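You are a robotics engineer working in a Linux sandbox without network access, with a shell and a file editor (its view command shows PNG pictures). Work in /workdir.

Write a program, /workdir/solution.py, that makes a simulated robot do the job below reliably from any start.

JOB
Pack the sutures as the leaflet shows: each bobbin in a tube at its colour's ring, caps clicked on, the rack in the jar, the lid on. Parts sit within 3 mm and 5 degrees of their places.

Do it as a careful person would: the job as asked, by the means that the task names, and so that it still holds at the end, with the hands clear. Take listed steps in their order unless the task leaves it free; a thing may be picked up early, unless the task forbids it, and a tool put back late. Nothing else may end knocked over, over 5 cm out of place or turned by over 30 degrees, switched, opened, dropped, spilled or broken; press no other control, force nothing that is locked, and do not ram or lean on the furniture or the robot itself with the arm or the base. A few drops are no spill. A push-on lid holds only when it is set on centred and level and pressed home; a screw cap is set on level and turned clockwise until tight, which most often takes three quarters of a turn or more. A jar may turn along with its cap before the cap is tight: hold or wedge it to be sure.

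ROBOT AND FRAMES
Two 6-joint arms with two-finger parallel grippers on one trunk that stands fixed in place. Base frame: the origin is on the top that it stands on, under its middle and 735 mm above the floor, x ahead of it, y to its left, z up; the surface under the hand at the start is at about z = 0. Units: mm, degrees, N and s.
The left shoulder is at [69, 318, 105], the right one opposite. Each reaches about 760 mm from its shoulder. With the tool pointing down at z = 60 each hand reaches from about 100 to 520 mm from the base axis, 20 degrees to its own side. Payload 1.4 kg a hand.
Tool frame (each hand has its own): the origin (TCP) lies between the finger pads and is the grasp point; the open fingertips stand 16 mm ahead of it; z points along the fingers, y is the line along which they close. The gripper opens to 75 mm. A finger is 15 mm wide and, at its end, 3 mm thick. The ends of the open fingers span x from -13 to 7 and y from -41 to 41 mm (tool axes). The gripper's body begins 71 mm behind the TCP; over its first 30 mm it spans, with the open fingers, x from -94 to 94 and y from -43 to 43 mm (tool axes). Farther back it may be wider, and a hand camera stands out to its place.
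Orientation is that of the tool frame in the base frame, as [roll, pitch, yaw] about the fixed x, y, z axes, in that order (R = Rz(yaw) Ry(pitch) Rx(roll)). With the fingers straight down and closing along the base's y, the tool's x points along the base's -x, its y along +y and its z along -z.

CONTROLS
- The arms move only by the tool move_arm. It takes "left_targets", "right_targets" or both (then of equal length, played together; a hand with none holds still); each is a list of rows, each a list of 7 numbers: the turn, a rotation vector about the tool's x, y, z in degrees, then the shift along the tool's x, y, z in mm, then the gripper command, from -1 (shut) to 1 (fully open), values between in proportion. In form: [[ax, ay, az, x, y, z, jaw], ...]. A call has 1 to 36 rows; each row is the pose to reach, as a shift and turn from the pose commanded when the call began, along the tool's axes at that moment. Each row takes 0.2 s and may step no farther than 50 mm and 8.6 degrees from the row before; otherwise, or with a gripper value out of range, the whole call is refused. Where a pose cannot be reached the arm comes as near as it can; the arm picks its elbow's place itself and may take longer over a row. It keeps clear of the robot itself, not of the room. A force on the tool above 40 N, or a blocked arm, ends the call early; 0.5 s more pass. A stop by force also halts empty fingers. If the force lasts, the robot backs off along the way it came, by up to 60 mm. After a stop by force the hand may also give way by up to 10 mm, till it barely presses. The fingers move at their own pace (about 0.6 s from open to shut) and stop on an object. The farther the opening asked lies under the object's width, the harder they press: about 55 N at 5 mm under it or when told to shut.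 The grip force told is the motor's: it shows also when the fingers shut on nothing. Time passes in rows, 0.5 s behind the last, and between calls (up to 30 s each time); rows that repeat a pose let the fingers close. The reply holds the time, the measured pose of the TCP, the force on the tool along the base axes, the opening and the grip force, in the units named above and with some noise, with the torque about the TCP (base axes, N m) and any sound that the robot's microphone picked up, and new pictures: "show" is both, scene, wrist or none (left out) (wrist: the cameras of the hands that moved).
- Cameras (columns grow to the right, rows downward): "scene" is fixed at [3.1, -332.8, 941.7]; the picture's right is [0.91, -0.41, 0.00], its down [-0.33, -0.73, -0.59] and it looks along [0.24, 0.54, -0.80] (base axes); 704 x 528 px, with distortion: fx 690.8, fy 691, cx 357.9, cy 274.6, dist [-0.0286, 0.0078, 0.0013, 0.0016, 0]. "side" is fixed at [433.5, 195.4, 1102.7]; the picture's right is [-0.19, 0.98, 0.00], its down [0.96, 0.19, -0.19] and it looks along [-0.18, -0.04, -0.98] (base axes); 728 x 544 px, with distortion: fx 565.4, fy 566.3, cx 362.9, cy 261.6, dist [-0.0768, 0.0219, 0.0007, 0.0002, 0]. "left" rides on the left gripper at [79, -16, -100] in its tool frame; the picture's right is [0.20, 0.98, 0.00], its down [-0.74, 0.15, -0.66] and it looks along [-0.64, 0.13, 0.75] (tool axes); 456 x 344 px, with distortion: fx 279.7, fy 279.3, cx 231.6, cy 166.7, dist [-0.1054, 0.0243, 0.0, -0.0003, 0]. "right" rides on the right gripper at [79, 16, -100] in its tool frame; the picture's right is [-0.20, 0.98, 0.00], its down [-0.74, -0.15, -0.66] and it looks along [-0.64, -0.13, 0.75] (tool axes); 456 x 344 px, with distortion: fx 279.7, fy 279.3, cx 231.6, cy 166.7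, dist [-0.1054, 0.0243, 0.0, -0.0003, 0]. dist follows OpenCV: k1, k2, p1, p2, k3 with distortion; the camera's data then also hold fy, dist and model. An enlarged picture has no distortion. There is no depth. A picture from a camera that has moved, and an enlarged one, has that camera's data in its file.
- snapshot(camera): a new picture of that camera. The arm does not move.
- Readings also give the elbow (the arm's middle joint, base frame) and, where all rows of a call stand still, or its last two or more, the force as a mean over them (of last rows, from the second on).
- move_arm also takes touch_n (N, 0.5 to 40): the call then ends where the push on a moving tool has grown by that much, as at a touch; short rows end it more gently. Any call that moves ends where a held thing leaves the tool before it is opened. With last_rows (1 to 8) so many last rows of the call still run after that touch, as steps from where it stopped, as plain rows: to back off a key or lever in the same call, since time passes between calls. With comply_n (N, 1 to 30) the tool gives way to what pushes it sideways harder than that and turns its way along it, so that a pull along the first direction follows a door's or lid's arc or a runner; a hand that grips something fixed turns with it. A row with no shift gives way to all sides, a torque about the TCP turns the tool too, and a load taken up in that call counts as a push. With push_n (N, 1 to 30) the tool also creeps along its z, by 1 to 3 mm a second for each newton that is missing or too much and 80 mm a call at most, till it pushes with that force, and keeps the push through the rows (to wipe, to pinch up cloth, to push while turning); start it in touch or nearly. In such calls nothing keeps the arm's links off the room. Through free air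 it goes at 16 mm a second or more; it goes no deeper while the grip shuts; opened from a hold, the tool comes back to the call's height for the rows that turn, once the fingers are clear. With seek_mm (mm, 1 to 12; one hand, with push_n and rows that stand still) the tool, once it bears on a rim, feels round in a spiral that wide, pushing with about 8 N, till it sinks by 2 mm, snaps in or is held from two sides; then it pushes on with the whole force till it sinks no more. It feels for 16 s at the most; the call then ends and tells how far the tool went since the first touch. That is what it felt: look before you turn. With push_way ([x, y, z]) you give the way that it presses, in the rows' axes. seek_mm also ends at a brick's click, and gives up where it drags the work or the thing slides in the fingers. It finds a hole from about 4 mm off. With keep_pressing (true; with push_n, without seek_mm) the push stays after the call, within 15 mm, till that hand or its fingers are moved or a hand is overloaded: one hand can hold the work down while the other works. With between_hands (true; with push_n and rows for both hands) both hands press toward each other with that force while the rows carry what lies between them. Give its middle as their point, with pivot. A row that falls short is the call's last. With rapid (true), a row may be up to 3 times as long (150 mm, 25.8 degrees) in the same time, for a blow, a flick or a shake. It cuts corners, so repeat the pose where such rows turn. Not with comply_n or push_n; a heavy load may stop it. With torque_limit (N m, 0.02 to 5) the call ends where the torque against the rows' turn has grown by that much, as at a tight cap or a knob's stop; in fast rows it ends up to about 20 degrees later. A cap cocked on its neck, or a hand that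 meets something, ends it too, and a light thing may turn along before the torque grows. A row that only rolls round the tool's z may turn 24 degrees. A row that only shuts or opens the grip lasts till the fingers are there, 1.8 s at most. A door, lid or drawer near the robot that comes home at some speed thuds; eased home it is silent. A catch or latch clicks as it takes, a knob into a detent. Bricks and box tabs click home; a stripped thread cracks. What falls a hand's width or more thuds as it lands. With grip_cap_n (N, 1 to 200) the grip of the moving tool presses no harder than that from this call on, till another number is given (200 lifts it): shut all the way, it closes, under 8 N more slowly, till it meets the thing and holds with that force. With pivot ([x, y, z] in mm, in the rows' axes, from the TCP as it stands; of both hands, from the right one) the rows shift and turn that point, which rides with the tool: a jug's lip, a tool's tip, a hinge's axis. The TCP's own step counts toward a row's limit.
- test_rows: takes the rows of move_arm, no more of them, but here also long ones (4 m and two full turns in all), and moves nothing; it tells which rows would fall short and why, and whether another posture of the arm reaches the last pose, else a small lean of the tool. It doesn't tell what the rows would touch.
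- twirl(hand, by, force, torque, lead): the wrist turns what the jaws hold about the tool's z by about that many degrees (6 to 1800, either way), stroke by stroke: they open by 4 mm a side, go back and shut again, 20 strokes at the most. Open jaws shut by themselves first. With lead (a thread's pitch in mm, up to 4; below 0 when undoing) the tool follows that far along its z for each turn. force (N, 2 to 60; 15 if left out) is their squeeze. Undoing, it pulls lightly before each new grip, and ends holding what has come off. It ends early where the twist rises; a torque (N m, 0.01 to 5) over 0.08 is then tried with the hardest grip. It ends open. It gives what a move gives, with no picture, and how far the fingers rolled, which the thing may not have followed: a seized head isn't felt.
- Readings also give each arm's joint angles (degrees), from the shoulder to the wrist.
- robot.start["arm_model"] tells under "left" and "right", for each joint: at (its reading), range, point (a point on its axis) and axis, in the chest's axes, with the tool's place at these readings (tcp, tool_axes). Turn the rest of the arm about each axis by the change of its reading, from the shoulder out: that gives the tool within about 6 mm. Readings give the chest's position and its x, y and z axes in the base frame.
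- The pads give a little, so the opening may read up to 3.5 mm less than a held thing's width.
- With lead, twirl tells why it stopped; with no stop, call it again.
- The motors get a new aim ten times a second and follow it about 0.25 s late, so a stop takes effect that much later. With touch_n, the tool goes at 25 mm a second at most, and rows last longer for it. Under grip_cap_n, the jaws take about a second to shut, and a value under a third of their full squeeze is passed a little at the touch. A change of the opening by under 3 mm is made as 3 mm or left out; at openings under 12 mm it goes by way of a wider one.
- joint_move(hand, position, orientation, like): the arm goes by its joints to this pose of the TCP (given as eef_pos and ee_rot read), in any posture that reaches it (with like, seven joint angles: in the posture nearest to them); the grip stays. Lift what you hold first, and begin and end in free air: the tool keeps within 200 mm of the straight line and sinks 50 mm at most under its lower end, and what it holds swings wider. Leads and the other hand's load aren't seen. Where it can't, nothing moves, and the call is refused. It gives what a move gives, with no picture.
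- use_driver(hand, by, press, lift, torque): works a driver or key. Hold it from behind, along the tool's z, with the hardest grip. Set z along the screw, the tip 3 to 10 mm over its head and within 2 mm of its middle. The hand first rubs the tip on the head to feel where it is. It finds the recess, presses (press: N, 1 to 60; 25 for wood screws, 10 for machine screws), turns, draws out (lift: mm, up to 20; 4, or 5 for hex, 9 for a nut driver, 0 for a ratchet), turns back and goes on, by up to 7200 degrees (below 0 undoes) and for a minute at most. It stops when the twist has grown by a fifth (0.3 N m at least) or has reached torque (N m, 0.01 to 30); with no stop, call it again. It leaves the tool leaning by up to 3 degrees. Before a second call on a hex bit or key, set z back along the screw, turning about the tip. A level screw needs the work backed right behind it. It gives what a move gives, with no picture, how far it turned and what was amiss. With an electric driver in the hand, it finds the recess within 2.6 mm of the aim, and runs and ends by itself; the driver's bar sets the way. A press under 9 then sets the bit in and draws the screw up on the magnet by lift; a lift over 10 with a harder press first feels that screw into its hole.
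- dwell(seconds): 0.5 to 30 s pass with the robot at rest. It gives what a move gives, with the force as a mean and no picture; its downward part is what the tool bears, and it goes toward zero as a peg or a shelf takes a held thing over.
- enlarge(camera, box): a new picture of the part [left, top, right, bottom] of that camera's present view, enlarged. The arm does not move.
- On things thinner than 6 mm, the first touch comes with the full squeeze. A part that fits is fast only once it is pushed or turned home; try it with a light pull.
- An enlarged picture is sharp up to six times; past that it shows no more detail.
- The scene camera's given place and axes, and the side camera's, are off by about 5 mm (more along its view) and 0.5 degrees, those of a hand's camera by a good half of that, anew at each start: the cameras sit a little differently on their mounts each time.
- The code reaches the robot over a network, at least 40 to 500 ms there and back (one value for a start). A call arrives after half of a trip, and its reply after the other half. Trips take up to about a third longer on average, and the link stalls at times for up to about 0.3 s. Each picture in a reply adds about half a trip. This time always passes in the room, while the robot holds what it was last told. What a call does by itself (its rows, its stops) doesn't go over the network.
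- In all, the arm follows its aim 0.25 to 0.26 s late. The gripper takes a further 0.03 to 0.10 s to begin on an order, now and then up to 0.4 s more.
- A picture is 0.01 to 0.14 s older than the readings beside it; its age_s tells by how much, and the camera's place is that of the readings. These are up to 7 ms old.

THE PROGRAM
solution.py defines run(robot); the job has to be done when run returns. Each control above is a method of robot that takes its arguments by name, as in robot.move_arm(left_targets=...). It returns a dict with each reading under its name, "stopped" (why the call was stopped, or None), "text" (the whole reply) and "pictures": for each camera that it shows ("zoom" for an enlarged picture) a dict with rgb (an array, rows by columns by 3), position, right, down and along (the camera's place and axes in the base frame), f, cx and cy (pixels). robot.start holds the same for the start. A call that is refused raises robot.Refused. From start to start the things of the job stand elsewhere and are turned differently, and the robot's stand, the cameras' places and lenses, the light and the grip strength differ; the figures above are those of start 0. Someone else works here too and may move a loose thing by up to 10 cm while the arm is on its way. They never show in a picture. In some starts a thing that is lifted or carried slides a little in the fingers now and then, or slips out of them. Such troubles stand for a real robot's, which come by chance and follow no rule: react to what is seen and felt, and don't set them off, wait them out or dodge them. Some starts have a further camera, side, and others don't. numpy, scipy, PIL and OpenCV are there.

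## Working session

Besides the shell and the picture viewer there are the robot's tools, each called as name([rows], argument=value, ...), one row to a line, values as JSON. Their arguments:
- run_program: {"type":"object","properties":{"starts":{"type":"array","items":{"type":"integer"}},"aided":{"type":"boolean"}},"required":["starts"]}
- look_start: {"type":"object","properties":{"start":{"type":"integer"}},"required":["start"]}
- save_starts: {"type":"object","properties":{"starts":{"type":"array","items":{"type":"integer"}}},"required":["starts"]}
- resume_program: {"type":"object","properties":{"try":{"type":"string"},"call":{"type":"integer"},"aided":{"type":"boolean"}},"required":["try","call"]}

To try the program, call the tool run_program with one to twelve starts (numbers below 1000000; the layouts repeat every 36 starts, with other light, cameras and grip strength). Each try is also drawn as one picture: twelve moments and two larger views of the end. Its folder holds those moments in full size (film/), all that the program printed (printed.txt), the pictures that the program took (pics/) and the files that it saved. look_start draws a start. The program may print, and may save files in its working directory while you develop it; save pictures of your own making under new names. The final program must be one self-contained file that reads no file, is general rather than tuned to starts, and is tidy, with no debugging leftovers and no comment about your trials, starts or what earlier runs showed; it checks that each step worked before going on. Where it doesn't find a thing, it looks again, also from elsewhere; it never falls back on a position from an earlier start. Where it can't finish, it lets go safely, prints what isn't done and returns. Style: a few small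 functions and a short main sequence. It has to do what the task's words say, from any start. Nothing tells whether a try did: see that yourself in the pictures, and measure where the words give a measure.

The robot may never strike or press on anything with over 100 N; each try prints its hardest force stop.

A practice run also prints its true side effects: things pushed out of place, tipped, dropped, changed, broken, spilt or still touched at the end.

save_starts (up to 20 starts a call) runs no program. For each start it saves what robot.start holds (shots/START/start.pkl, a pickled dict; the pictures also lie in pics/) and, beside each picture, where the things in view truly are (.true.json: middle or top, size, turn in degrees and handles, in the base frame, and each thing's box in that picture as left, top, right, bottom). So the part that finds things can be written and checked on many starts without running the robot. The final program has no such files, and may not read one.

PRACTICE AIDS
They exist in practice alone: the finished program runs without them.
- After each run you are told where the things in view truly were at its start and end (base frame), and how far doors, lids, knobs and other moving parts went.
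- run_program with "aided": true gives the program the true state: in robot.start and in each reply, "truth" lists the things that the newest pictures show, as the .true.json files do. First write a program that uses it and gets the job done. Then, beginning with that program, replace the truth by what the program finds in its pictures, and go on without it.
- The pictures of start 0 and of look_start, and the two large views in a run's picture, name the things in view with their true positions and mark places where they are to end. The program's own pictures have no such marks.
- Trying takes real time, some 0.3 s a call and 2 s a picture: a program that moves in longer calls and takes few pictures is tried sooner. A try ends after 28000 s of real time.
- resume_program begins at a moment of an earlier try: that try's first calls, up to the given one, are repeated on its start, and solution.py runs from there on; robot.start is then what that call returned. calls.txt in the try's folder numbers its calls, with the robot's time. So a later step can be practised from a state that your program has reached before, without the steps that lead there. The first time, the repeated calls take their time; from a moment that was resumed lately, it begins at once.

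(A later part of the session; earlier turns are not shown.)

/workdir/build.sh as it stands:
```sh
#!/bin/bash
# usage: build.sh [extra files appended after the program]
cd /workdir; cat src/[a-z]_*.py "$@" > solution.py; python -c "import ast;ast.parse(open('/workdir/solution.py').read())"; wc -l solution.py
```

run_program(starts=[200,201,202,203,204,205,207,208,209,210,211,212])

```text
start 200: the program ran to its end; ended at 1292 s after 660 calls; force stops 0; side effects: none; picture: runs/022_start200/film.png
truly, at the start (base frame, mm): tube rack middle [276.0, 155.0, 59.0], turned -97.0 degrees; suture tube middle [403.0, 434.0, 41.0], turned 5.0 degrees; suture bobbin middle [260.0, 359.0, 35.0], turned 11.0 degrees; suture tube middle [407.0, 394.0, 41.0], turned 5.0 degrees; suture bobbin middle [237.0, 477.0, 35.0], turned 11.0 degrees; suture tube middle [411.0, 355.0, 41.0], turned 5.0 degrees; suture bobbin middle [275.0, 280.0, 35.0], turned 11.0 degrees; suture tube middle [414.0, 315.0, 41.0], turned 5.0 degrees; suture bobbin middle [244.0, 437.0, 35.0], turned 11.0 degrees; suture tube middle [418.0, 275.0, 41.0], turned 5.0 degrees; suture bobbin middle [267.0, 320.0, 35.0], turned 11.0 degrees; suture tube middle [422.0, 235.0, 41.0], turned 5.0 degrees; suture bobbin middle [252.0, 398.0, 35.0], turned 11.0 degrees; soaking jar middle [378.0, -166.0, 67.0], turned 180.0 degrees; steel lid middle [417.0, 21.0, 19.0], turned 1.0 degrees; tube cap middle [210.0, 36.0, 12.0], turned -6.0 degrees
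truly, at the end (base frame, mm): tube rack middle [378.0, -166.0, 64.0], turned -139.0 degrees; suture tube middle [389.0, -135.0, 45.0], turned -112.0 degrees; suture bobbin middle [358.0, -141.0, 43.0], turned -84.0 degrees; suture tube middle [357.0, -142.0, 45.0], turned -74.0 degrees; suture bobbin middle [347.0, -172.0, 43.0], turned -108.0 degrees; suture tube middle [369.0, -195.0, 45.0], turned -84.0 degrees; suture bobbin middle [369.0, -195.0, 43.0], turned -10.0 degrees; suture tube middle [399.0, -189.0, 45.0], turned -15.0 degrees; suture tube middle [409.0, -160.0, 45.0], turned -132.0 degrees; suture bobbin middle [409.0, -161.0, 43.0], turned -87.0 degrees; suture tube middle [348.0, -172.0, 45.0], turned -2.0 degrees; suture bobbin middle [389.0, -136.0, 43.0], turned -104.0 degrees; soaking jar middle [378.0, -166.0, 67.0], turned 180.0 degrees; steel lid middle [378.0, -167.0, 145.0], turned -19.0 degrees; tube cap middle [409.0, -160.0, 78.0], turned 26.0 degrees; tube cap middle [399.0, -189.0, 78.0], turned -27.0 degrees

start 201: the program ran to its end; ended at 1342 s after 725 calls; force stops 0; side effects: none; picture: runs/022_start201/film.png
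truly, at the start (base frame, mm): tube rack middle [371.0, 82.0, 59.0], turned 172.0 degrees; suture tube middle [443.0, 396.0, 41.0], turned 5.0 degrees; suture bobbin middle [268.0, 293.0, 35.0], turned -23.0 degrees; suture tube middle [446.0, 356.0, 41.0], turned 5.0 degrees; suture bobbin middle [315.0, 404.0, 35.0], turned -23.0 degrees; suture tube middle [450.0, 316.0, 41.0], turned 5.0 degrees; suture bobbin middle [237.0, 220.0, 35.0], turned -23.0 degrees; suture tube middle [453.0, 277.0, 41.0], turned 5.0 degrees; suture bobbin middle [299.0, 367.0, 35.0], turned -23.0 degrees; suture tube middle [456.0, 237.0, 41.0], turned 5.0 degrees; suture bobbin middle [253.0, 257.0, 35.0], turned -23.0 degrees; suture tube middle [460.0, 197.0, 41.0], turned 5.0 degrees; suture bobbin middle [284.0, 330.0, 35.0], turned -23.0 degrees; soaking jar middle [399.0, -308.0, 67.0], turned 29.0 degrees; steel lid middle [371.0, -111.0, 19.0], turned -32.0 degrees; tube cap middle [132.0, 39.0, 12.0], turned 13.0 degrees
truly, at the end (base frame, mm): tube rack middle [399.0, -308.0, 64.0], turned 120.0 degrees; suture tube middle [372.0, -324.0, 45.0], turned -125.0 degrees; suture bobbin middle [426.0, -293.0, 43.0], turned -170.0 degrees; suture tube middle [426.0, -325.0, 45.0], turned -6.0 degrees; suture bobbin middle [400.0, -276.0, 43.0], turned -141.0 degrees; suture tube middle [399.0, -340.0, 45.0], turned -124.0 degrees; suture bobbin middle [372.0, -292.0, 43.0], turned -87.0 degrees; suture tube middle [372.0, -292.0, 45.0], turned -56.0 degrees; suture bobbin middle [372.0, -325.0, 43.0], turned -109.0 degrees; suture tube middle [426.0, -293.0, 45.0], turned -122.0 degrees; suture bobbin middle [399.0, -340.0, 43.0], turned -81.0 degrees; suture tube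 middle [400.0, -276.0, 45.0], turned -65.0 degrees; suture bobbin middle [426.0, -324.0, 43.0], turned -162.0 degrees; soaking jar middle [399.0, -308.0, 67.0], turned 29.0 degrees; steel lid middle [399.0, -310.0, 145.0], turned -48.0 degrees; tube cap middle [399.0, -340.0, 78.0], turned -56.0 degrees

start 202: the program ran to its end; ended at 1496 s after 844 calls; force stops 0; side effects: none; picture: runs/022_start202/film.png
truly, at the start (base frame, mm): tube rack middle [313.0, 149.0, 59.0], turned 95.0 degrees; suture tube middle [365.0, 451.0, 41.0], turned 0.0 degrees; suture bobbin middle [224.0, 322.0, 35.0], turned -10.0 degrees; suture tube middle [366.0, 411.0, 41.0], turned 0.0 degrees; suture bobbin middle [246.0, 440.0, 35.0], turned -10.0 degrees; suture tube middle [366.0, 371.0, 41.0], turned 0.0 degrees; suture bobbin middle [210.0, 243.0, 35.0], turned -10.0 degrees; suture tube middle [366.0, 331.0, 41.0], turned 0.0 degrees; suture bobbin middle [239.0, 400.0, 35.0], turned -10.0 degrees; suture tube middle [366.0, 291.0, 41.0], turned 0.0 degrees; suture bobbin middle [217.0, 282.0, 35.0], turned -10.0 degrees; suture tube middle [366.0, 251.0, 41.0], turned 0.0 degrees; suture bobbin middle [232.0, 361.0, 35.0], turned -10.0 degrees; soaking jar middle [519.0, -256.0, 67.0], turned -15.0 degrees; steel lid middle [439.0, -42.0, 19.0], turned 0.0 degrees; tube cap middle [232.0, -24.0, 12.0], turned 16.0 degrees
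truly, at the end (base frame, mm): tube rack middle [514.0, -256.0, 64.0], turned 46.0 degrees; suture tube middle [483.0, -265.0, 45.0], turned -178.0 degrees; suture bobbin middle [536.0, -278.0, 43.0], turned 170.0 degrees; suture tube middle [521.0, -226.0, 45.0], turned -98.0 degrees; suture bobbin middle [544.0, -249.0, 43.0], turned -153.0 degrees; suture tube middle [491.0, -235.0, 45.0], turned -77.0 degrees; suture bobbin middle [522.0, -226.0, 43.0], turned -113.0 degrees; suture tube middle [544.0, -248.0, 45.0], turned -148.0 degrees; suture bobbin middle [491.0, -235.0, 43.0], turned -122.0 degrees; suture tube middle [537.0, -278.0, 45.0], turned -9.0 degrees; suture bobbin middle [482.0, -266.0, 43.0], turned -103.0 degrees; suture tube middle [506.0, -287.0, 45.0], turned -59.0 degrees; suture bobbin middle [507.0, -287.0, 43.0], turned -71.0 degrees; soaking jar middle [517.0, -257.0, 67.0], turned -15.0 degrees; steel lid middle [439.0, -42.0, 19.0], turned 0.0 degrees; tube cap middle [537.0, -278.0, 78.0], turned -15.0 degrees
Stopped: the full rack does not sit right. Not done: the rack in the jar, the lid on the jar.

start 203: the program ran to its end; ended at 1250 s after 726 calls; force stops 0; side effects: none; picture: runs/022_start203/film.png
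truly, at the start (base frame, mm): tube rack middle [338.0, 123.0, 59.0], turned -1.0 degrees; suture tube middle [367.0, 415.0, 41.0], turned 13.0 degrees; suture bobbin middle [270.0, 333.0, 35.0], turned 4.0 degrees; suture tube middle [376.0, 376.0, 41.0], turned 13.0 degrees; suture bobbin middle [263.0, 453.0, 35.0], turned 4.0 degrees; suture tube middle [385.0, 337.0, 41.0], turned 13.0 degrees; suture bobbin middle [275.0, 253.0, 35.0], turned 4.0 degrees; suture tube middle [393.0, 297.0, 41.0], turned 13.0 degrees; suture bobbin middle [265.0, 413.0, 35.0], turned 4.0 degrees; suture tube middle [402.0, 258.0, 41.0], turned 13.0 degrees; suture bobbin middle [273.0, 293.0, 35.0], turned 4.0 degrees; suture tube middle [411.0, 219.0, 41.0], turned 13.0 degrees; suture bobbin middle [268.0, 373.0, 35.0], turned 4.0 degrees; soaking jar middle [514.0, -235.0, 67.0], turned 52.0 degrees; steel lid middle [340.0, -138.0, 19.0], turned 172.0 degrees; tube cap middle [129.0, 35.0, 12.0], turned 19.0 degrees
truly, at the end (base frame, mm): tube rack middle [515.0, -236.0, 64.0], turned -53.0 degrees; suture tube middle [544.0, -249.0, 45.0], turned 2.0 degrees; suture bobbin middle [490.0, -255.0, 43.0], turned -59.0 degrees; suture tube middle [519.0, -267.0, 45.0], turned -47.0 degrees; suture bobbin middle [519.0, -267.0, 43.0], turned -105.0 degrees; suture tube middle [490.0, -255.0, 45.0], turned -104.0 degrees; suture bobbin middle [544.0, -250.0, 43.0], turned -104.0 degrees; suture tube middle [486.0, -223.0, 45.0], turned -46.0 degrees; suture bobbin middle [539.0, -217.0, 43.0], turned -111.0 degrees; suture tube middle [540.0, -217.0, 45.0], turned -97.0 degrees; suture tube middle [511.0, -204.0, 45.0], turned -108.0 degrees; suture bobbin middle [486.0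, -223.0, 43.0], turned -120.0 degrees; soaking jar middle [515.0, -235.0, 67.0], turned 52.0 degrees; steel lid middle [515.0, -237.0, 145.0], turned 152.0 degrees; tube cap middle [519.0, -267.0, 78.0], turned -41.0 degrees; tube cap middle [490.0, -255.0, 78.0], turned -101.0 degrees

start 204: the program ran to its end; ended at 1158 s after 693 calls; force stops 0; side effects: none; picture: runs/022_start204/film.png
truly, at the start (base frame, mm): tube rack middle [356.0, -237.0, 59.0], turned -45.0 degrees; suture tube middle [229.0, 90.0, 41.0], turned 27.0 degrees; suture bobbin middle [161.0, -194.0, 35.0], turned 29.0 degrees; suture tube middle [247.0, 55.0, 41.0], turned 27.0 degrees; suture bobbin middle [103.0, -89.0, 35.0], turned 29.0 degrees; suture tube middle [265.0, 19.0, 41.0], turned 27.0 degrees; suture bobbin middle [200.0, -264.0, 35.0], turned 29.0 degrees; suture tube middle [283.0, -17.0, 41.0], turned 27.0 degrees; suture bobbin middle [122.0, -124.0, 35.0], turned 29.0 degrees; suture tube middle [301.0, -53.0, 41.0], turned 27.0 degrees; suture bobbin middle [180.0, -229.0, 35.0], turned 29.0 degrees; suture tube middle [319.0, -88.0, 41.0], turned 27.0 degrees; suture bobbin middle [141.0, -159.0, 35.0], turned 29.0 degrees; soaking jar middle [583.0, -330.0, 67.0], turned 28.0 degrees; steel lid middle [466.0, -120.0, 19.0], turned 137.0 degrees; tube cap middle [362.0, -422.0, 12.0], turned 65.0 degrees
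truly, at the end (base frame, mm): tube rack middle [581.0, -329.0, 64.0], turned -56.0 degrees; suture tube middle [553.0, -316.0, 45.0], turned -7.0 degrees; suture bobbin middle [555.0, -347.0, 43.0], turned 51.0 degrees; suture tube middle [555.0, -347.0, 45.0], turned -25.0 degrees; suture bobbin middle [585.0, -360.0, 43.0], turned -20.0 degrees; suture tube middle [579.0, -298.0, 45.0], turned -105.0 degrees; suture tube middle [584.0, -361.0, 45.0], turned 26.0 degrees; suture bobbin middle [607.0, -310.0, 43.0], turned 11.0 degrees; suture tube middle [607.0, -311.0, 45.0], turned -4.0 degrees; suture bobbin middle [580.0, -299.0, 43.0], turned 30.0 degrees; suture tube middle [610.0, -343.0, 45.0], turned -53.0 degrees; suture bobbin middle [553.0, -316.0, 43.0], turned -17.0 degrees; soaking jar middle [581.0, -329.0, 67.0], turned 28.0 degrees; steel lid middle [581.0, -329.0, 145.0], turned 117.0 degrees; tube cap middle [584.0, -361.0, 78.0], turned 44.0 degrees; tube cap middle [610.0, -343.0, 78.0], turned 105.0 degrees

start 205: the program ran to its end; ended at 826 s after 354 calls; force stops 0; side effects: none; picture: runs/022_start205/film.png
truly, at the start (base frame, mm): tube rack middle [292.0, 187.0, 59.0], turned -91.0 degrees; suture tube middle [458.0, 480.0, 41.0], turned -2.0 degrees; suture bobbin middle [243.0, 432.0, 35.0], turned -32.0 degrees; suture tube middle [456.0, 440.0, 41.0], turned -2.0 degrees; suture bobbin middle [307.0, 534.0, 35.0], turned -32.0 degrees; suture tube middle [455.0, 400.0, 41.0], turned -2.0 degrees; suture bobbin middle [200.0, 365.0, 35.0], turned -32.0 degrees; suture tube middle [453.0, 360.0, 41.0], turned -2.0 degrees; suture bobbin middle [286.0, 500.0, 35.0], turned -32.0 degrees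; suture tube middle [452.0, 320.0, 41.0], turned -2.0 degrees; suture bobbin middle [222.0, 398.0, 35.0], turned -32.0 degrees; suture tube middle [450.0, 280.0, 41.0], turned -2.0 degrees; suture bobbin middle [264.0, 466.0, 35.0], turned -32.0 degrees; soaking jar middle [482.0, -116.0, 67.0], turned -28.0 degrees; steel lid middle [431.0, 81.0, 19.0], turned 5.0 degrees; tube cap middle [252.0, 39.0, 12.0], turned -17.0 degrees
truly, at the end (base frame, mm): tube rack middle [291.0, 188.0, 59.0], turned -91.0 degrees; suture tube middle [275.0, 217.0, 40.0], turned -72.0 degrees; suture bobbin middle [243.0, 432.0, 35.0], turned -32.0 degrees; suture tube middle [259.0, 189.0, 40.0], turned -13.0 degrees; suture bobbin middle [307.0, 534.0, 35.0], turned -32.0 degrees; suture tube middle [274.0, 161.0, 40.0], turned 18.0 degrees; suture bobbin middle [200.0, 365.0, 35.0], turned -32.0 degrees; suture tube middle [307.0, 216.0, 40.0], turned -92.0 degrees; suture bobbin middle [353.0, 397.0, 6.0], turned 108.0 degrees; suture tube middle [306.0, 161.0, 40.0], turned -30.0 degrees; suture bobbin middle [221.0, 398.0, 35.0], turned -32.0 degrees; suture tube middle [323.0, 188.0, 40.0], turned 28.0 degrees; suture bobbin middle [264.0, 466.0, 35.0], turned -32.0 degrees; soaking jar middle [482.0, -116.0, 67.0], turned -28.0 degrees; steel lid middle [431.0, 81.0, 19.0], turned 5.0 degrees; tube cap middle [252.0, 39.0, 12.0], turned -17.0 degrees
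Stopped: the fingers have missed the bobbin. Not done: the bobbins in the tubes, the caps on the tubes, the rack in the jar, the lid on the jar.

start 207: the program ran to its end; ended at 1379 s after 695 calls; force stops 0; side effects: none; picture: runs/022_start207/film.png
truly, at the start (base frame, mm): tube rack middle [360.0, -103.0, 59.0], turned -63.0 degrees; suture tube middle [280.0, 119.0, 41.0], turned 53.0 degrees; suture bobbin middle [221.0, -105.0, 35.0], turned 45.0 degrees; suture tube middle [312.0, 95.0, 41.0], turned 53.0 degrees; suture bobbin middle [136.0, -20.0, 35.0], turned 45.0 degrees; suture tube middle [344.0, 71.0, 41.0], turned 53.0 degrees; suture bobbin middle [277.0, -161.0, 35.0], turned 45.0 degrees; suture tube middle [377.0, 47.0, 41.0], turned 53.0 degrees; suture bobbin middle [164.0, -48.0, 35.0], turned 45.0 degrees; suture tube middle [409.0, 23.0, 41.0], turned 53.0 degrees; suture bobbin middle [249.0, -133.0, 35.0], turned 45.0 degrees; suture tube middle [441.0, 0.0, 41.0], turned 53.0 degrees; suture bobbin middle [193.0, -76.0, 35.0], turned 45.0 degrees; soaking jar middle [637.0, -258.0, 67.0], turned 163.0 degrees; steel lid middle [535.0, -143.0, 19.0], turned 53.0 degrees; tube cap middle [360.0, -325.0, 12.0], turned 33.0 degrees
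truly, at the end (base frame, mm): tube rack middle [550.0, -291.0, 64.0], turned -95.0 degrees; suture tube middle [564.0, -319.0, 45.0], turned 71.0 degrees; suture bobbin middle [519.0, -289.0, 43.0], turned -4.0 degrees; suture tube middle [568.0, -265.0, 45.0], turned -80.0 degrees; suture bobbin middle [532.0, -317.0, 43.0], turned 21.0 degrees; suture tube middle [581.0, -294.0, 45.0], turned -39.0 degrees; suture bobbin middle [564.0, -319.0, 43.0], turned 63.0 degrees; suture tube middle [537.0, -262.0, 45.0], turned -38.0 degrees; suture bobbin middle [581.0, -295.0, 43.0], turned -56.0 degrees; suture tube middle [519.0, -289.0, 45.0], turned -19.0 degrees; suture bobbin middle [568.0, -266.0, 43.0], turned -36.0 degrees; suture tube middle [532.0, -317.0, 45.0], turned 0.0 degrees; suture bobbin middle [536.0, -262.0, 43.0], turned -46.0 degrees; soaking jar middle [550.0, -291.0, 67.0], turned 169.0 degrees; steel lid middle [549.0, -290.0, 145.0], turned 33.0 degrees; tube cap middle [564.0, -319.0, 78.0], turned 12.0 degrees

start 208: the program ran to its end; ended at 1335 s after 680 calls; force stops 0; side effects: none; picture: runs/022_start208/film.png
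truly, at the start (base frame, mm): tube rack middle [325.0, 240.0, 59.0], turned -92.0 degrees; suture tube middle [461.0, 543.0, 41.0], turned -24.0 degrees; suture bobbin middle [201.0, 348.0, 35.0], turned -8.0 degrees; suture tube middle [445.0, 506.0, 41.0], turned -24.0 degrees; suture bobbin middle [217.0, 467.0, 35.0], turned -8.0 degrees; suture tube middle [429.0, 470.0, 41.0], turned -24.0 degrees; suture bobbin middle [190.0, 269.0, 35.0], turned -8.0 degrees; suture tube middle [413.0, 433.0, 41.0], turned -24.0 degrees; suture bobbin middle [212.0, 427.0, 35.0], turned -8.0 degrees; suture tube middle [397.0, 396.0, 41.0], turned -24.0 degrees; suture bobbin middle [195.0, 308.0, 35.0], turned -8.0 degrees; suture tube middle [381.0, 360.0, 41.0], turned -24.0 degrees; suture bobbin middle [206.0, 387.0, 35.0], turned -8.0 degrees; soaking jar middle [446.0, -149.0, 67.0], turned 149.0 degrees; steel lid middle [444.0, 110.0, 19.0], turned 8.0 degrees; tube cap middle [252.0, 90.0, 12.0], turned 4.0 degrees
truly, at the end (base frame, mm): tube rack middle [446.0, -149.0, 64.0], turned -122.0 degrees; suture tube middle [447.0, -117.0, 45.0], turned -132.0 degrees; suture bobbin middle [419.0, -133.0, 43.0], turned -85.0 degrees; suture tube middle [418.0, -163.0, 45.0], turned -53.0 degrees; suture bobbin middle [419.0, -164.0, 43.0], turned -129.0 degrees; suture tube middle [473.0, -166.0, 45.0], turned -75.0 degrees; suture bobbin middle [445.0, -181.0, 43.0], turned -76.0 degrees; suture tube middle [445.0, -181.0, 45.0], turned -113.0 degrees; suture bobbin middle [473.0, -166.0, 43.0], turned -59.0 degrees; suture tube middle [419.0, -132.0, 45.0], turned -64.0 degrees; suture bobbin middle [474.0, -134.0, 43.0], turned -99.0 degrees; suture tube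 middle [474.0, -134.0, 45.0], turned 57.0 degrees; suture bobbin middle [447.0, -117.0, 43.0], turned -150.0 degrees; soaking jar middle [447.0, -149.0, 67.0], turned 149.0 degrees; steel lid middle [448.0, -148.0, 145.0], turned -22.0 degrees; tube cap middle [474.0, -134.0, 78.0], turned 34.0 degrees

start 209: the program ran to its end; ended at 1340 s after 748 calls; force stops 0; side effects: none; picture: runs/022_start209/film.png
truly, at the start (base frame, mm): tube rack middle [304.0, 237.0, 59.0], turned 108.0 degrees; suture tube middle [424.0, 533.0, 41.0], turned -13.0 degrees; suture bobbin middle [174.0, 377.0, 35.0], turned -9.0 degrees; suture tube middle [415.0, 494.0, 41.0], turned -13.0 degrees; suture bobbin middle [193.0, 495.0, 35.0], turned -9.0 degrees; suture tube middle [406.0, 455.0, 41.0], turned -13.0 degrees; suture bobbin middle [161.0, 298.0, 35.0], turned -9.0 degrees; suture tube middle [397.0, 416.0, 41.0], turned -13.0 degrees; suture bobbin middle [186.0, 455.0, 35.0], turned -9.0 degrees; suture tube middle [388.0, 377.0, 41.0], turned -13.0 degrees; suture bobbin middle [167.0, 337.0, 35.0], turned -9.0 degrees; suture tube middle [379.0, 338.0, 41.0], turned -13.0 degrees; suture bobbin middle [180.0, 416.0, 35.0], turned -9.0 degrees; soaking jar middle [517.0, -80.0, 67.0], turned 59.0 degrees; steel lid middle [402.0, 70.0, 19.0], turned -6.0 degrees; tube cap middle [203.0, 79.0, 12.0], turned -12.0 degrees
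truly, at the end (base frame, mm): tube rack middle [518.0, -78.0, 64.0], turned 69.0 degrees; suture tube middle [513.0, -47.0, 45.0], turned -175.0 degrees; suture bobbin middle [548.0, -91.0, 43.0], turned -59.0 degrees; suture tube middle [489.0, -66.0, 45.0], turned -81.0 degrees; suture bobbin middle [543.0, -59.0, 43.0], turned -140.0 degrees; suture tube middle [543.0, -59.0, 45.0], turned -123.0 degrees; suture bobbin middle [513.0, -47.0, 43.0], turned -41.0 degrees; suture tube middle [548.0, -90.0, 45.0], turned -44.0 degrees; suture bobbin middle [489.0, -66.0, 43.0], turned -120.0 degrees; suture tube middle [494.0, -98.0, 45.0], turned -133.0 degrees; suture bobbin middle [494.0, -98.0, 43.0], turned -157.0 degrees; suture tube middle [523.0, -110.0, 45.0], turned -54.0 degrees; suture bobbin middle [523.0, -110.0, 43.0], turned -139.0 degrees; soaking jar middle [519.0, -79.0, 67.0], turned 59.0 degrees; steel lid middle [519.0, -79.0, 145.0], turned -27.0 degrees; tube cap middle [543.0, -59.0, 78.0], turned 39.0 degrees

start 210: the program ran to its end; ended at 1182 s after 644 calls; force stops 0; side effects: none; picture: runs/022_start210/film.png
truly, at the start (base frame, mm): tube rack middle [303.0, -112.0, 59.0], turned 130.0 degrees; suture tube middle [276.0, 103.0, 41.0], turned 47.0 degrees; suture bobbin middle [202.0, -185.0, 35.0], turned 32.0 degrees; suture tube middle [305.0, 76.0, 41.0], turned 47.0 degrees; suture bobbin middle [138.0, -84.0, 35.0], turned 32.0 degrees; suture tube middle [335.0, 48.0, 41.0], turned 47.0 degrees; suture bobbin middle [245.0, -253.0, 35.0], turned 32.0 degrees; suture tube middle [364.0, 21.0, 41.0], turned 47.0 degrees; suture bobbin middle [159.0, -118.0, 35.0], turned 32.0 degrees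; suture tube middle [393.0, -6.0, 41.0], turned 47.0 degrees; suture bobbin middle [224.0, -219.0, 35.0], turned 32.0 degrees; suture tube middle [422.0, -34.0, 41.0], turned 47.0 degrees; suture bobbin middle [181.0, -151.0, 35.0], turned 32.0 degrees; soaking jar middle [628.0, -289.0, 67.0], turned -75.0 degrees; steel lid middle [504.0, -162.0, 19.0], turned -165.0 degrees; tube cap middle [342.0, -320.0, 12.0], turned 56.0 degrees
truly, at the end (base frame, mm): tube rack middle [629.0, -289.0, 64.0], turned 91.0 degrees; suture tube middle [614.0, -317.0, 45.0], turned 23.0 degrees; suture bobbin middle [660.0, -288.0, 43.0], turned -18.0 degrees; suture tube middle [644.0, -262.0, 45.0], turned -82.0 degrees; suture bobbin middle [644.0, -261.0, 43.0], turned -40.0 degrees; suture tube middle [646.0, -316.0, 45.0], turned 77.0 degrees; suture bobbin middle [613.0, -262.0, 43.0], turned 14.0 degrees; suture tube middle [660.0, -289.0, 45.0], turned -33.0 degrees; suture bobbin middle [596.0, -289.0, 43.0], turned -12.0 degrees; suture tube middle [612.0, -262.0, 45.0], turned -2.0 degrees; suture bobbin middle [614.0, -316.0, 43.0], turned 84.0 degrees; suture tube middle [597.0, -290.0, 45.0], turned 3.0 degrees; suture bobbin middle [646.0, -316.0, 43.0], turned 34.0 degrees; soaking jar middle [628.0, -289.0, 67.0], turned -75.0 degrees; steel lid middle [628.0, -289.0, 145.0], turned 175.0 degrees; tube cap middle [660.0, -289.0, 78.0], turned 107.0 degrees

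start 211: the program ran to its end; ended at 1343 s after 736 calls; force stops 0; side effects: none; picture: runs/022_start211/film.png
truly, at the start (base frame, mm): tube rack middle [290.0, 114.0, 59.0], turned -71.0 degrees; suture tube middle [478.0, 399.0, 41.0], turned -16.0 degrees; suture bobbin middle [230.0, 336.0, 35.0], turned -27.0 degrees; suture tube middle [467.0, 361.0, 41.0], turned -16.0 degrees; suture bobbin middle [284.0, 443.0, 35.0], turned -27.0 degrees; suture tube middle [456.0, 322.0, 41.0], turned -16.0 degrees; suture bobbin middle [194.0, 264.0, 35.0], turned -27.0 degrees; suture tube middle [445.0, 284.0, 41.0], turned -16.0 degrees; suture bobbin middle [266.0, 407.0, 35.0], turned -27.0 degrees; suture tube middle [434.0, 245.0, 41.0], turned -16.0 degrees; suture bobbin middle [212.0, 300.0, 35.0], turned -27.0 degrees; suture tube middle [423.0, 207.0, 41.0], turned -16.0 degrees; suture bobbin middle [248.0, 371.0, 35.0], turned -27.0 degrees; soaking jar middle [492.0, -233.0, 67.0], turned 101.0 degrees; steel lid middle [438.0, 72.0, 19.0], turned 7.0 degrees; tube cap middle [212.0, -30.0, 12.0], turned 10.0 degrees
truly, at the end (base frame, mm): tube rack middle [491.0, -234.0, 64.0], turned -122.0 degrees; suture tube middle [465.0, -217.0, 45.0], turned -87.0 degrees; suture bobbin middle [464.0, -217.0, 43.0], turned -116.0 degrees; suture tube middle [519.0, -219.0, 45.0], turned -133.0 degrees; suture bobbin middle [463.0, -248.0, 43.0], turned -109.0 degrees; suture tube middle [493.0, -202.0, 45.0], turned -134.0 degrees; suture bobbin middle [490.0, -265.0, 43.0], turned -112.0 degrees; suture tube middle [464.0, -248.0, 45.0], turned -124.0 degrees; suture bobbin middle [518.0, -252.0, 43.0], turned 176.0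 degrees; suture tube middle [490.0, -266.0, 45.0], turned -67.0 degrees; suture bobbin middle [520.0, -219.0, 43.0], turned -144.0 degrees; suture tube middle [518.0, -251.0, 45.0], turned -5.0 degrees; suture bobbin middle [493.0, -202.0, 43.0], turned -138.0 degrees; soaking jar middle [493.0, -234.0, 67.0], turned 101.0 degrees; steel lid middle [492.0, -234.0, 145.0], turned -23.0 degrees; tube cap middle [518.0, -251.0, 78.0], turned 1.0 degrees

start 212: the program ran to its end; ended at 1525 s after 687 calls; force stops 0; side effects: none; picture: runs/022_start212/film.png
truly, at the start (base frame, mm): tube rack middle [264.0, 125.0, 59.0], turned -48.0 degrees; suture tube middle [404.0, 342.0, 41.0], turned 2.0 degrees; suture bobbin middle [298.0, 351.0, 35.0], turned 14.0 degrees; suture tube middle [406.0, 302.0, 41.0], turned 2.0 degrees; suture bobbin middle [269.0, 467.0, 35.0], turned 14.0 degrees; suture tube middle [408.0, 262.0, 41.0], turned 2.0 degrees; suture bobbin middle [317.0, 273.0, 35.0], turned 14.0 degrees; suture tube middle [409.0, 222.0, 41.0], turned 2.0 degrees; suture bobbin middle [278.0, 428.0, 35.0], turned 14.0 degrees; suture tube middle [411.0, 182.0, 41.0], turned 2.0 degrees; suture bobbin middle [307.0, 312.0, 35.0], turned 14.0 degrees; suture tube middle [413.0, 142.0, 41.0], turned 2.0 degrees; suture bobbin middle [288.0, 389.0, 35.0], turned 14.0 degrees; soaking jar middle [542.0, -157.0, 67.0], turned 89.0 degrees; steel lid middle [445.0, -2.0, 19.0], turned 15.0 degrees; tube cap middle [211.0, -70.0, 12.0], turned 16.0 degrees
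truly, at the end (base frame, mm): tube rack middle [545.0, -156.0, 64.0], turned -88.0 degrees; suture tube middle [576.0, -155.0, 45.0], turned -147.0 degrees; suture bobbin middle [513.0, -157.0, 43.0], turned -84.0 degrees; suture tube middle [561.0, -183.0, 45.0], turned -29.0 degrees; suture bobbin middle [530.0, -184.0, 43.0], turned -25.0 degrees; suture tube middle [530.0, -184.0, 45.0], turned -77.0 degrees; suture bobbin middle [561.0, -183.0, 43.0], turned -14.0 degrees; suture tube middle [560.0, -128.0, 45.0], turned -89.0 degrees; suture bobbin middle [576.0, -155.0, 43.0], turned -111.0 degrees; suture tube middle [528.0, -130.0, 45.0], turned -59.0 degrees; suture bobbin middle [559.0, -128.0, 43.0], turned -104.0 degrees; suture tube middle [513.0, -157.0, 45.0], turned -100.0 degrees; suture bobbin middle [528.0, -129.0, 43.0], turned -74.0 degrees; soaking jar middle [545.0, -157.0, 67.0], turned 89.0 degrees; steel lid middle [546.0, -157.0, 145.0], turned -6.0 degrees; tube cap middle [576.0, -155.0, 78.0], turned 46.0 degrees
```

View /workdir/runs/022_start205/film.png

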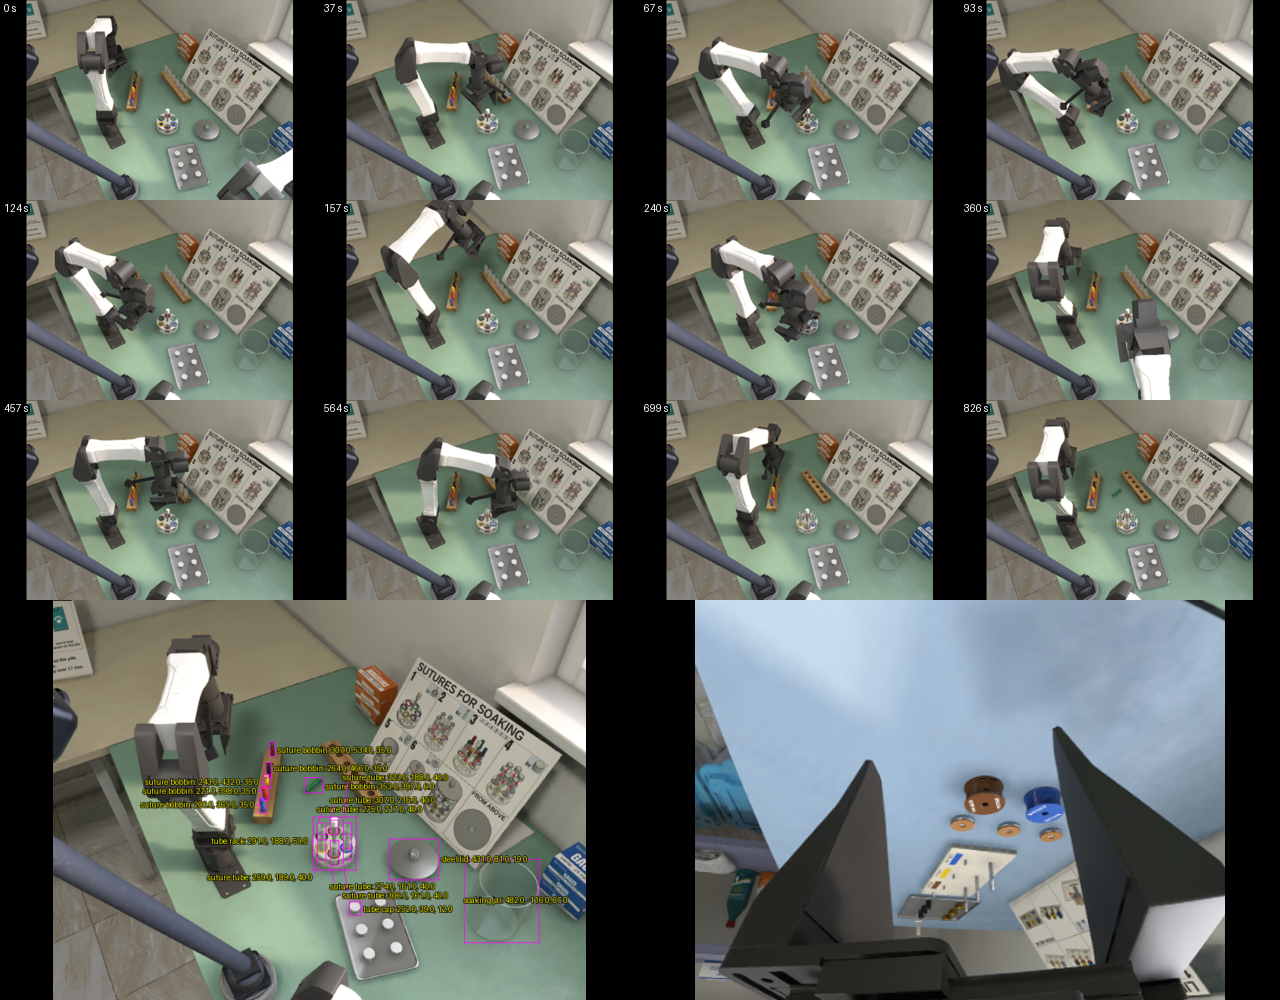

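```bash
cd /workdir; cat runs/022_start205/printed.txt; sed -n '255,360p' runs/022_start205/calls.txt | cut -c1-220
```

```text
Stopped: the fingers have missed the bobbin. Not done: the bobbins in the tubes, the caps on the tubes, the rack in the jar, the lid on the jar.
255 648.6 s move_arm
256 650.1 s move_arm
257 652.3 s move_arm
258 652.5 s enlarge
259 659.6 s move_arm
260 659.9 s enlarge
261 661.5 s move_arm
262 661.8 s enlarge
263 663.6 s move_arm
264 663.9 s enlarge
265 665.3 s move_arm
266 665.6 s enlarge
267 667.4 s move_arm
268 667.7 s enlarge
269 670.2 s move_arm
270 670.5 s enlarge
271 678.2 s move_arm
272 678.5 s enlarge
273 679.1 s enlarge
274 681.1 s move_arm
275 681.4 s enlarge
276 681.9 s enlarge
277 684.7 s move_arm
278 688.3 s move_arm
279 689.8 s move_arm
280 692.0 s move_arm
281 692.2 s enlarge
282 698.8 s move_arm
283 699.0 s enlarge
284 700.7 s move_arm
285 700.9 s enlarge
286 702.8 s move_arm
287 703.0 s enlarge
288 704.9 s move_arm
289 705.1 s enlarge
290 707.7 s move_arm
291 708.0 s enlarge
292 710.5 s move_arm
293 715.2 s move_arm
294 716.2 s move_arm
295 720.2 s move_arm
296 720.5 s enlarge
297 725.9 s move_arm
298 726.1 s enlarge
299 730.5 s move_arm
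300 730.8 s enlarge
301 736.3 s move_arm
302 736.6 s enlarge
303 740.6 s move_arm
304 740.9 s enlarge
305 745.2 s move_arm
306 745.4 s enlarge
307 749.7 s move_arm
308 749.9 s enlarge
309 754.2 s move_arm
310 754.4 s enlarge
311 758.4 s move_arm
312 758.7 s enlarge
313 763.0 s move_arm
314 763.3 s enlarge
315 764.9 s move_arm
316 765.1 s enlarge
317 769.6 s move_arm
318 769.9 s enlarge
319 774.3 s move_arm
320 774.5 s enlarge
321 776.2 s move_arm
322 776.4 s enlarge
323 778.3 s move_arm
324 778.6 s enlarge
325 780.0 s move_arm
326 780.3 s enlarge
327 781.7 s move_arm
328 782.2 s enlarge
329 784.0 s move_arm
330 785.2 s move_arm
331 789.3 s move_arm
332 789.5 s enlarge
333 793.9 s move_arm
334 794.2 s enlarge
335 795.9 s move_arm
336 796.1 s enlarge
337 798.0 s move_arm
338 798.2 s enlarge
339 800.1 s move_arm
340 801.3 s move_arm
341 805.7 s move_arm
342 806.0 s enlarge
343 810.5 s move_arm
344 810.8 s enlarge
345 812.4 s move_arm
346 812.7 s enlarge
347 814.5 s move_arm
348 814.8 s enlarge
349 816.2 s move_arm
350 816.5 s enlarge
351 818.3 s move_arm
352 819.5 s move_arm
353 823.3 s move_arm
354 826.1 s move_arm
```

```bash
cd /workdir; cp solution.py /tmp/final_022.py; ./build.sh dev/debug.py; tail -3 solution.py
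```

```text
1556 solution.py
    except Exception: log(traceback.format_exc()); print(traceback.format_exc().splitlines()[-1][-200:])
    log('done; real', round(time.time() - t0), 'cpu', round(time.process_time()))
    pickle.dump(STATE, open('state.pkl', 'wb'))
```

run_program(starts=[202,205], aided=true)

```text
start 202: the program ran to its end; ended at 1472 s after 807 calls; force stops 0; side effects: none; picture: runs/023_start202/film.png
truly, at the start (base frame, mm): tube rack middle [313.0, 149.0, 59.0], turned 95.0 degrees; suture tube middle [365.0, 451.0, 41.0], turned 0.0 degrees; suture bobbin middle [224.0, 322.0, 35.0], turned -10.0 degrees; suture tube middle [366.0, 411.0, 41.0], turned 0.0 degrees; suture bobbin middle [246.0, 440.0, 35.0], turned -10.0 degrees; suture tube middle [366.0, 371.0, 41.0], turned 0.0 degrees; suture bobbin middle [210.0, 243.0, 35.0], turned -10.0 degrees; suture tube middle [366.0, 331.0, 41.0], turned 0.0 degrees; suture bobbin middle [239.0, 400.0, 35.0], turned -10.0 degrees; suture tube middle [366.0, 291.0, 41.0], turned 0.0 degrees; suture bobbin middle [217.0, 282.0, 35.0], turned -10.0 degrees; suture tube middle [366.0, 251.0, 41.0], turned 0.0 degrees; suture bobbin middle [232.0, 361.0, 35.0], turned -10.0 degrees; soaking jar middle [519.0, -256.0, 67.0], turned -15.0 degrees; steel lid middle [439.0, -42.0, 19.0], turned 0.0 degrees; tube cap middle [232.0, -24.0, 12.0], turned 16.0 degrees
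truly, at the end (base frame, mm): tube rack middle [515.0, -256.0, 64.0], turned 47.0 degrees; suture tube middle [523.0, -226.0, 45.0], turned -79.0 degrees; suture bobbin middle [539.0, -277.0, 43.0], turned 154.0 degrees; suture tube middle [492.0, -234.0, 45.0], turned -88.0 degrees; suture bobbin middle [545.0, -247.0, 43.0], turned -152.0 degrees; suture tube middle [546.0, -247.0, 45.0], turned -149.0 degrees; suture bobbin middle [523.0, -225.0, 43.0], turned -123.0 degrees; suture tube middle [485.0, -265.0, 45.0], turned -27.0 degrees; suture bobbin middle [492.0, -234.0, 43.0], turned -106.0 degrees; suture tube middle [538.0, -278.0, 45.0], turned -8.0 degrees; suture bobbin middle [486.0, -265.0, 43.0], turned -99.0 degrees; suture tube middle [508.0, -287.0, 45.0], turned -58.0 degrees; suture bobbin middle [508.0, -288.0, 43.0], turned -162.0 degrees; soaking jar middle [518.0, -256.0, 67.0], turned -15.0 degrees; steel lid middle [439.0, -42.0, 19.0], turned 0.0 degrees; tube cap middle [546.0, -247.0, 78.0], turned -83.0 degrees
Stopped: the full rack does not sit right. Not done: the rack in the jar, the lid on the jar.

start 205: the program ran to its end; ended at 1423 s after 733 calls; force stops 0; side effects: none; picture: runs/023_start205/film.png
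truly, at the start (base frame, mm): tube rack middle [292.0, 187.0, 59.0], turned -91.0 degrees; suture tube middle [458.0, 480.0, 41.0], turned -2.0 degrees; suture bobbin middle [243.0, 432.0, 35.0], turned -32.0 degrees; suture tube middle [456.0, 440.0, 41.0], turned -2.0 degrees; suture bobbin middle [307.0, 534.0, 35.0], turned -32.0 degrees; suture tube middle [455.0, 400.0, 41.0], turned -2.0 degrees; suture bobbin middle [200.0, 365.0, 35.0], turned -32.0 degrees; suture tube middle [453.0, 360.0, 41.0], turned -2.0 degrees; suture bobbin middle [286.0, 500.0, 35.0], turned -32.0 degrees; suture tube middle [452.0, 320.0, 41.0], turned -2.0 degrees; suture bobbin middle [222.0, 398.0, 35.0], turned -32.0 degrees; suture tube middle [450.0, 280.0, 41.0], turned -2.0 degrees; suture bobbin middle [264.0, 466.0, 35.0], turned -32.0 degrees; soaking jar middle [482.0, -116.0, 67.0], turned -28.0 degrees; steel lid middle [431.0, 81.0, 19.0], turned 5.0 degrees; tube cap middle [252.0, 39.0, 12.0], turned -17.0 degrees
truly, at the end (base frame, mm): tube rack middle [481.0, -116.0, 64.0], turned -129.0 degrees; suture tube middle [486.0, -85.0, 45.0], turned -112.0 degrees; suture bobbin middle [457.0, -96.0, 43.0], turned -130.0 degrees; suture tube middle [456.0, -96.0, 45.0], turned -83.0 degrees; suture bobbin middle [451.0, -126.0, 43.0], turned -132.0 degrees; suture tube middle [452.0, -127.0, 45.0], turned -21.0 degrees; suture bobbin middle [477.0, -147.0, 43.0], turned -144.0 degrees; suture tube middle [510.0, -105.0, 45.0], turned -129.0 degrees; suture bobbin middle [505.0, -136.0, 43.0], turned 143.0 degrees; suture tube middle [476.0, -146.0, 45.0], turned -69.0 degrees; suture bobbin middle [510.0, -105.0, 43.0], turned -169.0 degrees; suture tube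 middle [505.0, -136.0, 45.0], turned -10.0 degrees; suture bobbin middle [486.0, -84.0, 43.0], turned 179.0 degrees; soaking jar middle [482.0, -116.0, 67.0], turned -28.0 degrees; steel lid middle [482.0, -116.0, 145.0], turned -25.0 degrees; tube cap middle [510.0, -105.0, 78.0], turned 84.0 degrees
```

```bash
cd /workdir; grep -n "MOVE\|RECOVER\|SEATED\|HOP\|SITS\|TRUTH MOVED" runs/023_start202/log.txt | tail -70 | cut -c1-170
```

```text
822:[605 1207.5] TRUTH MOVED tube rack [301.0, -233.0, 218.0] -> [520.0, -256.0, 222.0] yaw 86.0 47.0 tilt 1
825:[607 1210.2] TRUTH MOVED tube rack [520.0, -256.0, 222.0] -> [518.0, -256.0, 200.0] yaw 47.0 46.0 tilt 1
832:[611 1214.4] TRUTH MOVED tube rack [518.0, -256.0, 200.0] -> [521.0, -256.0, 202.0] yaw 46.0 46.0 tilt 1
838:[614 1217.5] TRUTH MOVED tube rack [521.0, -256.0, 202.0] -> [521.0, -256.0, 198.0] yaw 46.0 46.0 tilt 1
843:[616 1221.3] TRUTH MOVED tube rack [521.0, -256.0, 198.0] -> [521.0, -256.0, 186.0] yaw 46.0 46.0 tilt 1
846:[617 1227.2] TRUTH MOVED tube rack [521.0, -256.0, 186.0] -> [521.0, -256.0, 124.0] yaw 46.0 46.0 tilt 1
848:[618 1233.1] TRUTH MOVED tube rack [521.0, -256.0, 124.0] -> [523.0, -256.0, 64.0] yaw 46.0 46.0 tilt 1
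857:[623 1240.5] SEATED full rack [ 3.05 -0.19  0.  ]
858:[623 1240.5] SITS full rack [ 2.6  -0.34  5.15] [-0.14  0.22]
859:[623 1240.5] RECOVER the full rack does not sit right
864:[627 1246.7] MOVE right full rack to jar cost 3.21 tilt 20 az 10 10 drop 0
879:[640 1259.8] HOP (4.4-0.5j) 6.2
880:[641 1262.7] TRUTH MOVED tube rack [523.0, -256.0, 64.0] -> [519.0, -256.0, 73.0] yaw 46.0 46.0 tilt 0
882:[642 1263.8] TRUTH MOVED tube rack [519.0, -256.0, 73.0] -> [517.0, -257.0, 70.0] yaw 46.0 46.0 tilt 1
884:[643 1265.3] TRUTH MOVED tube rack [517.0, -257.0, 70.0] -> [517.0, -257.0, 65.0] yaw 46.0 46.0 tilt 1
890:[645 1265.3] HOP (0.3-0.8j) 6.6
897:[650 1273.8] SEATED full rack [-2.79 -1.11  0.  ]
898:[650 1273.8] SITS full rack [-3.39 -1.16  5.22] [-0.17  0.18]
899:[650 1273.8] RECOVER the full rack does not sit right
904:[654 1279.9] MOVE right full rack to jar cost 3.21 tilt 20 az 10 10 drop 0
919:[667 1292.5] HOP (-1.6-0.4j) 6.4
920:[668 1295.4] TRUTH MOVED tube rack [517.0, -257.0, 65.0] -> [516.0, -256.0, 74.0] yaw 46.0 46.0 tilt 0
922:[669 1296.5] TRUTH MOVED tube rack [516.0, -256.0, 74.0] -> [517.0, -256.0, 71.0] yaw 46.0 46.0 tilt 1
924:[670 1298.5] TRUTH MOVED tube rack [517.0, -256.0, 71.0] -> [517.0, -256.0, 65.0] yaw 46.0 46.0 tilt 1
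930:[672 1298.5] HOP (0.2-0.3j) 6.7
937:[677 1306.6] SEATED full rack [-2.84 -0.31  0.  ]
938:[677 1306.6] SITS full rack [-3.2  -0.48  5.08] [-0.15  0.25]
939:[677 1306.6] RECOVER the full rack does not sit right
944:[681 1312.8] MOVE right full rack to jar cost 3.23 tilt 20 az 10 10 drop 0
957:[692 1323.2] HOP (-1.3-0.1j) 6.5
958:[693 1326.2] TRUTH MOVED tube rack [517.0, -256.0, 65.0] -> [516.0, -256.0, 75.0] yaw 46.0 46.0 tilt 0
961:[695 1329.3] TRUTH MOVED tube rack [516.0, -256.0, 75.0] -> [517.0, -255.0, 64.0] yaw 46.0 46.0 tilt 1
967:[697 1329.3] HOP (-0.2+0.4j) 6.7
974:[702 1337.8] SEATED full rack [-2.78  0.42  0.  ]
975:[702 1337.8] SITS full rack [-3.21  0.42  5.15] [-0.21  0.2 ]
976:[702 1337.8] RECOVER the full rack does not sit right
981:[706 1344.1] MOVE right full rack to jar cost 3.22 tilt 20 az 10 10 drop 0
994:[717 1354.2] HOP (-1.5+0.5j) 6.4
995:[718 1357.2] TRUTH MOVED tube rack [517.0, -255.0, 64.0] -> [516.0, -255.0, 75.0] yaw 46.0 46.0 tilt 0
997:[719 1358.3] TRUTH MOVED tube rack [516.0, -255.0, 75.0] -> [516.0, -256.0, 72.0] yaw 46.0 46.0 tilt 0
999:[720 1360.2] TRUTH MOVED tube rack [516.0, -256.0, 72.0] -> [516.0, -256.0, 64.0] yaw 46.0 47.0 tilt 1
1005:[722 1360.2] HOP (-0.1-0.6j) 6.7
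1012:[727 1368.5] SEATED full rack [-2.85 -0.47  0.  ]
1013:[727 1368.5] SITS full rack [-3.27 -0.52  5.13] [-0.16  0.2 ]
1014:[727 1368.5] RECOVER the full rack does not sit right
1019:[731 1374.6] MOVE right full rack to jar cost 3.2 tilt 20 az 10 10 drop 0
1033:[743 1386.0] HOP (-1.5-0.8j) 6.3
1034:[744 1388.9] TRUTH MOVED tube rack [516.0, -256.0, 64.0] -> [516.0, -256.0, 75.0] yaw 47.0 47.0 tilt 0
1037:[746 1391.8] TRUTH MOVED tube rack [516.0, -256.0, 75.0] -> [516.0, -256.0, 64.0] yaw 47.0 47.0 tilt 0
1042:[748 1391.8] HOP (-0.6-0.6j) 6.3
1049:[753 1400.1] SEATED full rack [-2.82 -0.88  0.  ]
1050:[753 1400.1] SITS full rack [-3.12 -0.85  5.17] [-0.21  0.15]
1051:[753 1400.1] RECOVER the full rack does not sit right
1056:[757 1406.2] MOVE right full rack to jar cost 3.19 tilt 20 az 10 10 drop 0
1071:[770 1418.1] HOP (-1.2-1.3j) 6.5
1072:[771 1421.0] TRUTH MOVED tube rack [516.0, -256.0, 64.0] -> [516.0, -257.0, 75.0] yaw 47.0 47.0 tilt 0
1074:[772 1422.1] TRUTH MOVED tube rack [516.0, -257.0, 75.0] -> [516.0, -256.0, 72.0] yaw 47.0 47.0 tilt 0
1076:[773 1424.1] TRUTH MOVED tube rack [516.0, -256.0, 72.0] -> [516.0, -256.0, 64.0] yaw 47.0 47.0 tilt 0
1082:[775 1424.1] HOP (-0.7-0.2j) 6.5
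1089:[780 1432.4] SEATED full rack [-3.07 -0.35  0.  ]
1090:[780 1432.4] SITS full rack [-3.41 -0.29  4.93] [-0.19  0.16]
1091:[780 1432.4] RECOVER the full rack does not sit right
1096:[784 1438.6] MOVE right full rack to jar cost 3.18 tilt 20 az 10 10 drop 0
1109:[795 1448.8] HOP (-1.1-0.8j) 6.2
1110:[796 1452.0] TRUTH MOVED tube rack [516.0, -256.0, 64.0] -> [515.0, -257.0, 76.0] yaw 47.0 47.0 tilt 0
1112:[797 1453.1] TRUTH MOVED tube rack [515.0, -257.0, 76.0] -> [516.0, -256.0, 72.0] yaw 47.0 47.0 tilt 1
1114:[798 1455.1] TRUTH MOVED tube rack [516.0, -256.0, 72.0] -> [516.0, -256.0, 64.0] yaw 47.0 47.0 tilt 1
1120:[800 1455.1] HOP (-0.7-0.6j) 6.1
1127:[805 1463.4] SEATED full rack [-2.79 -0.4   0.  ]
1128:[805 1463.4] SITS full rack [-3.06 -0.51  5.12] [-0.21  0.2 ]
```

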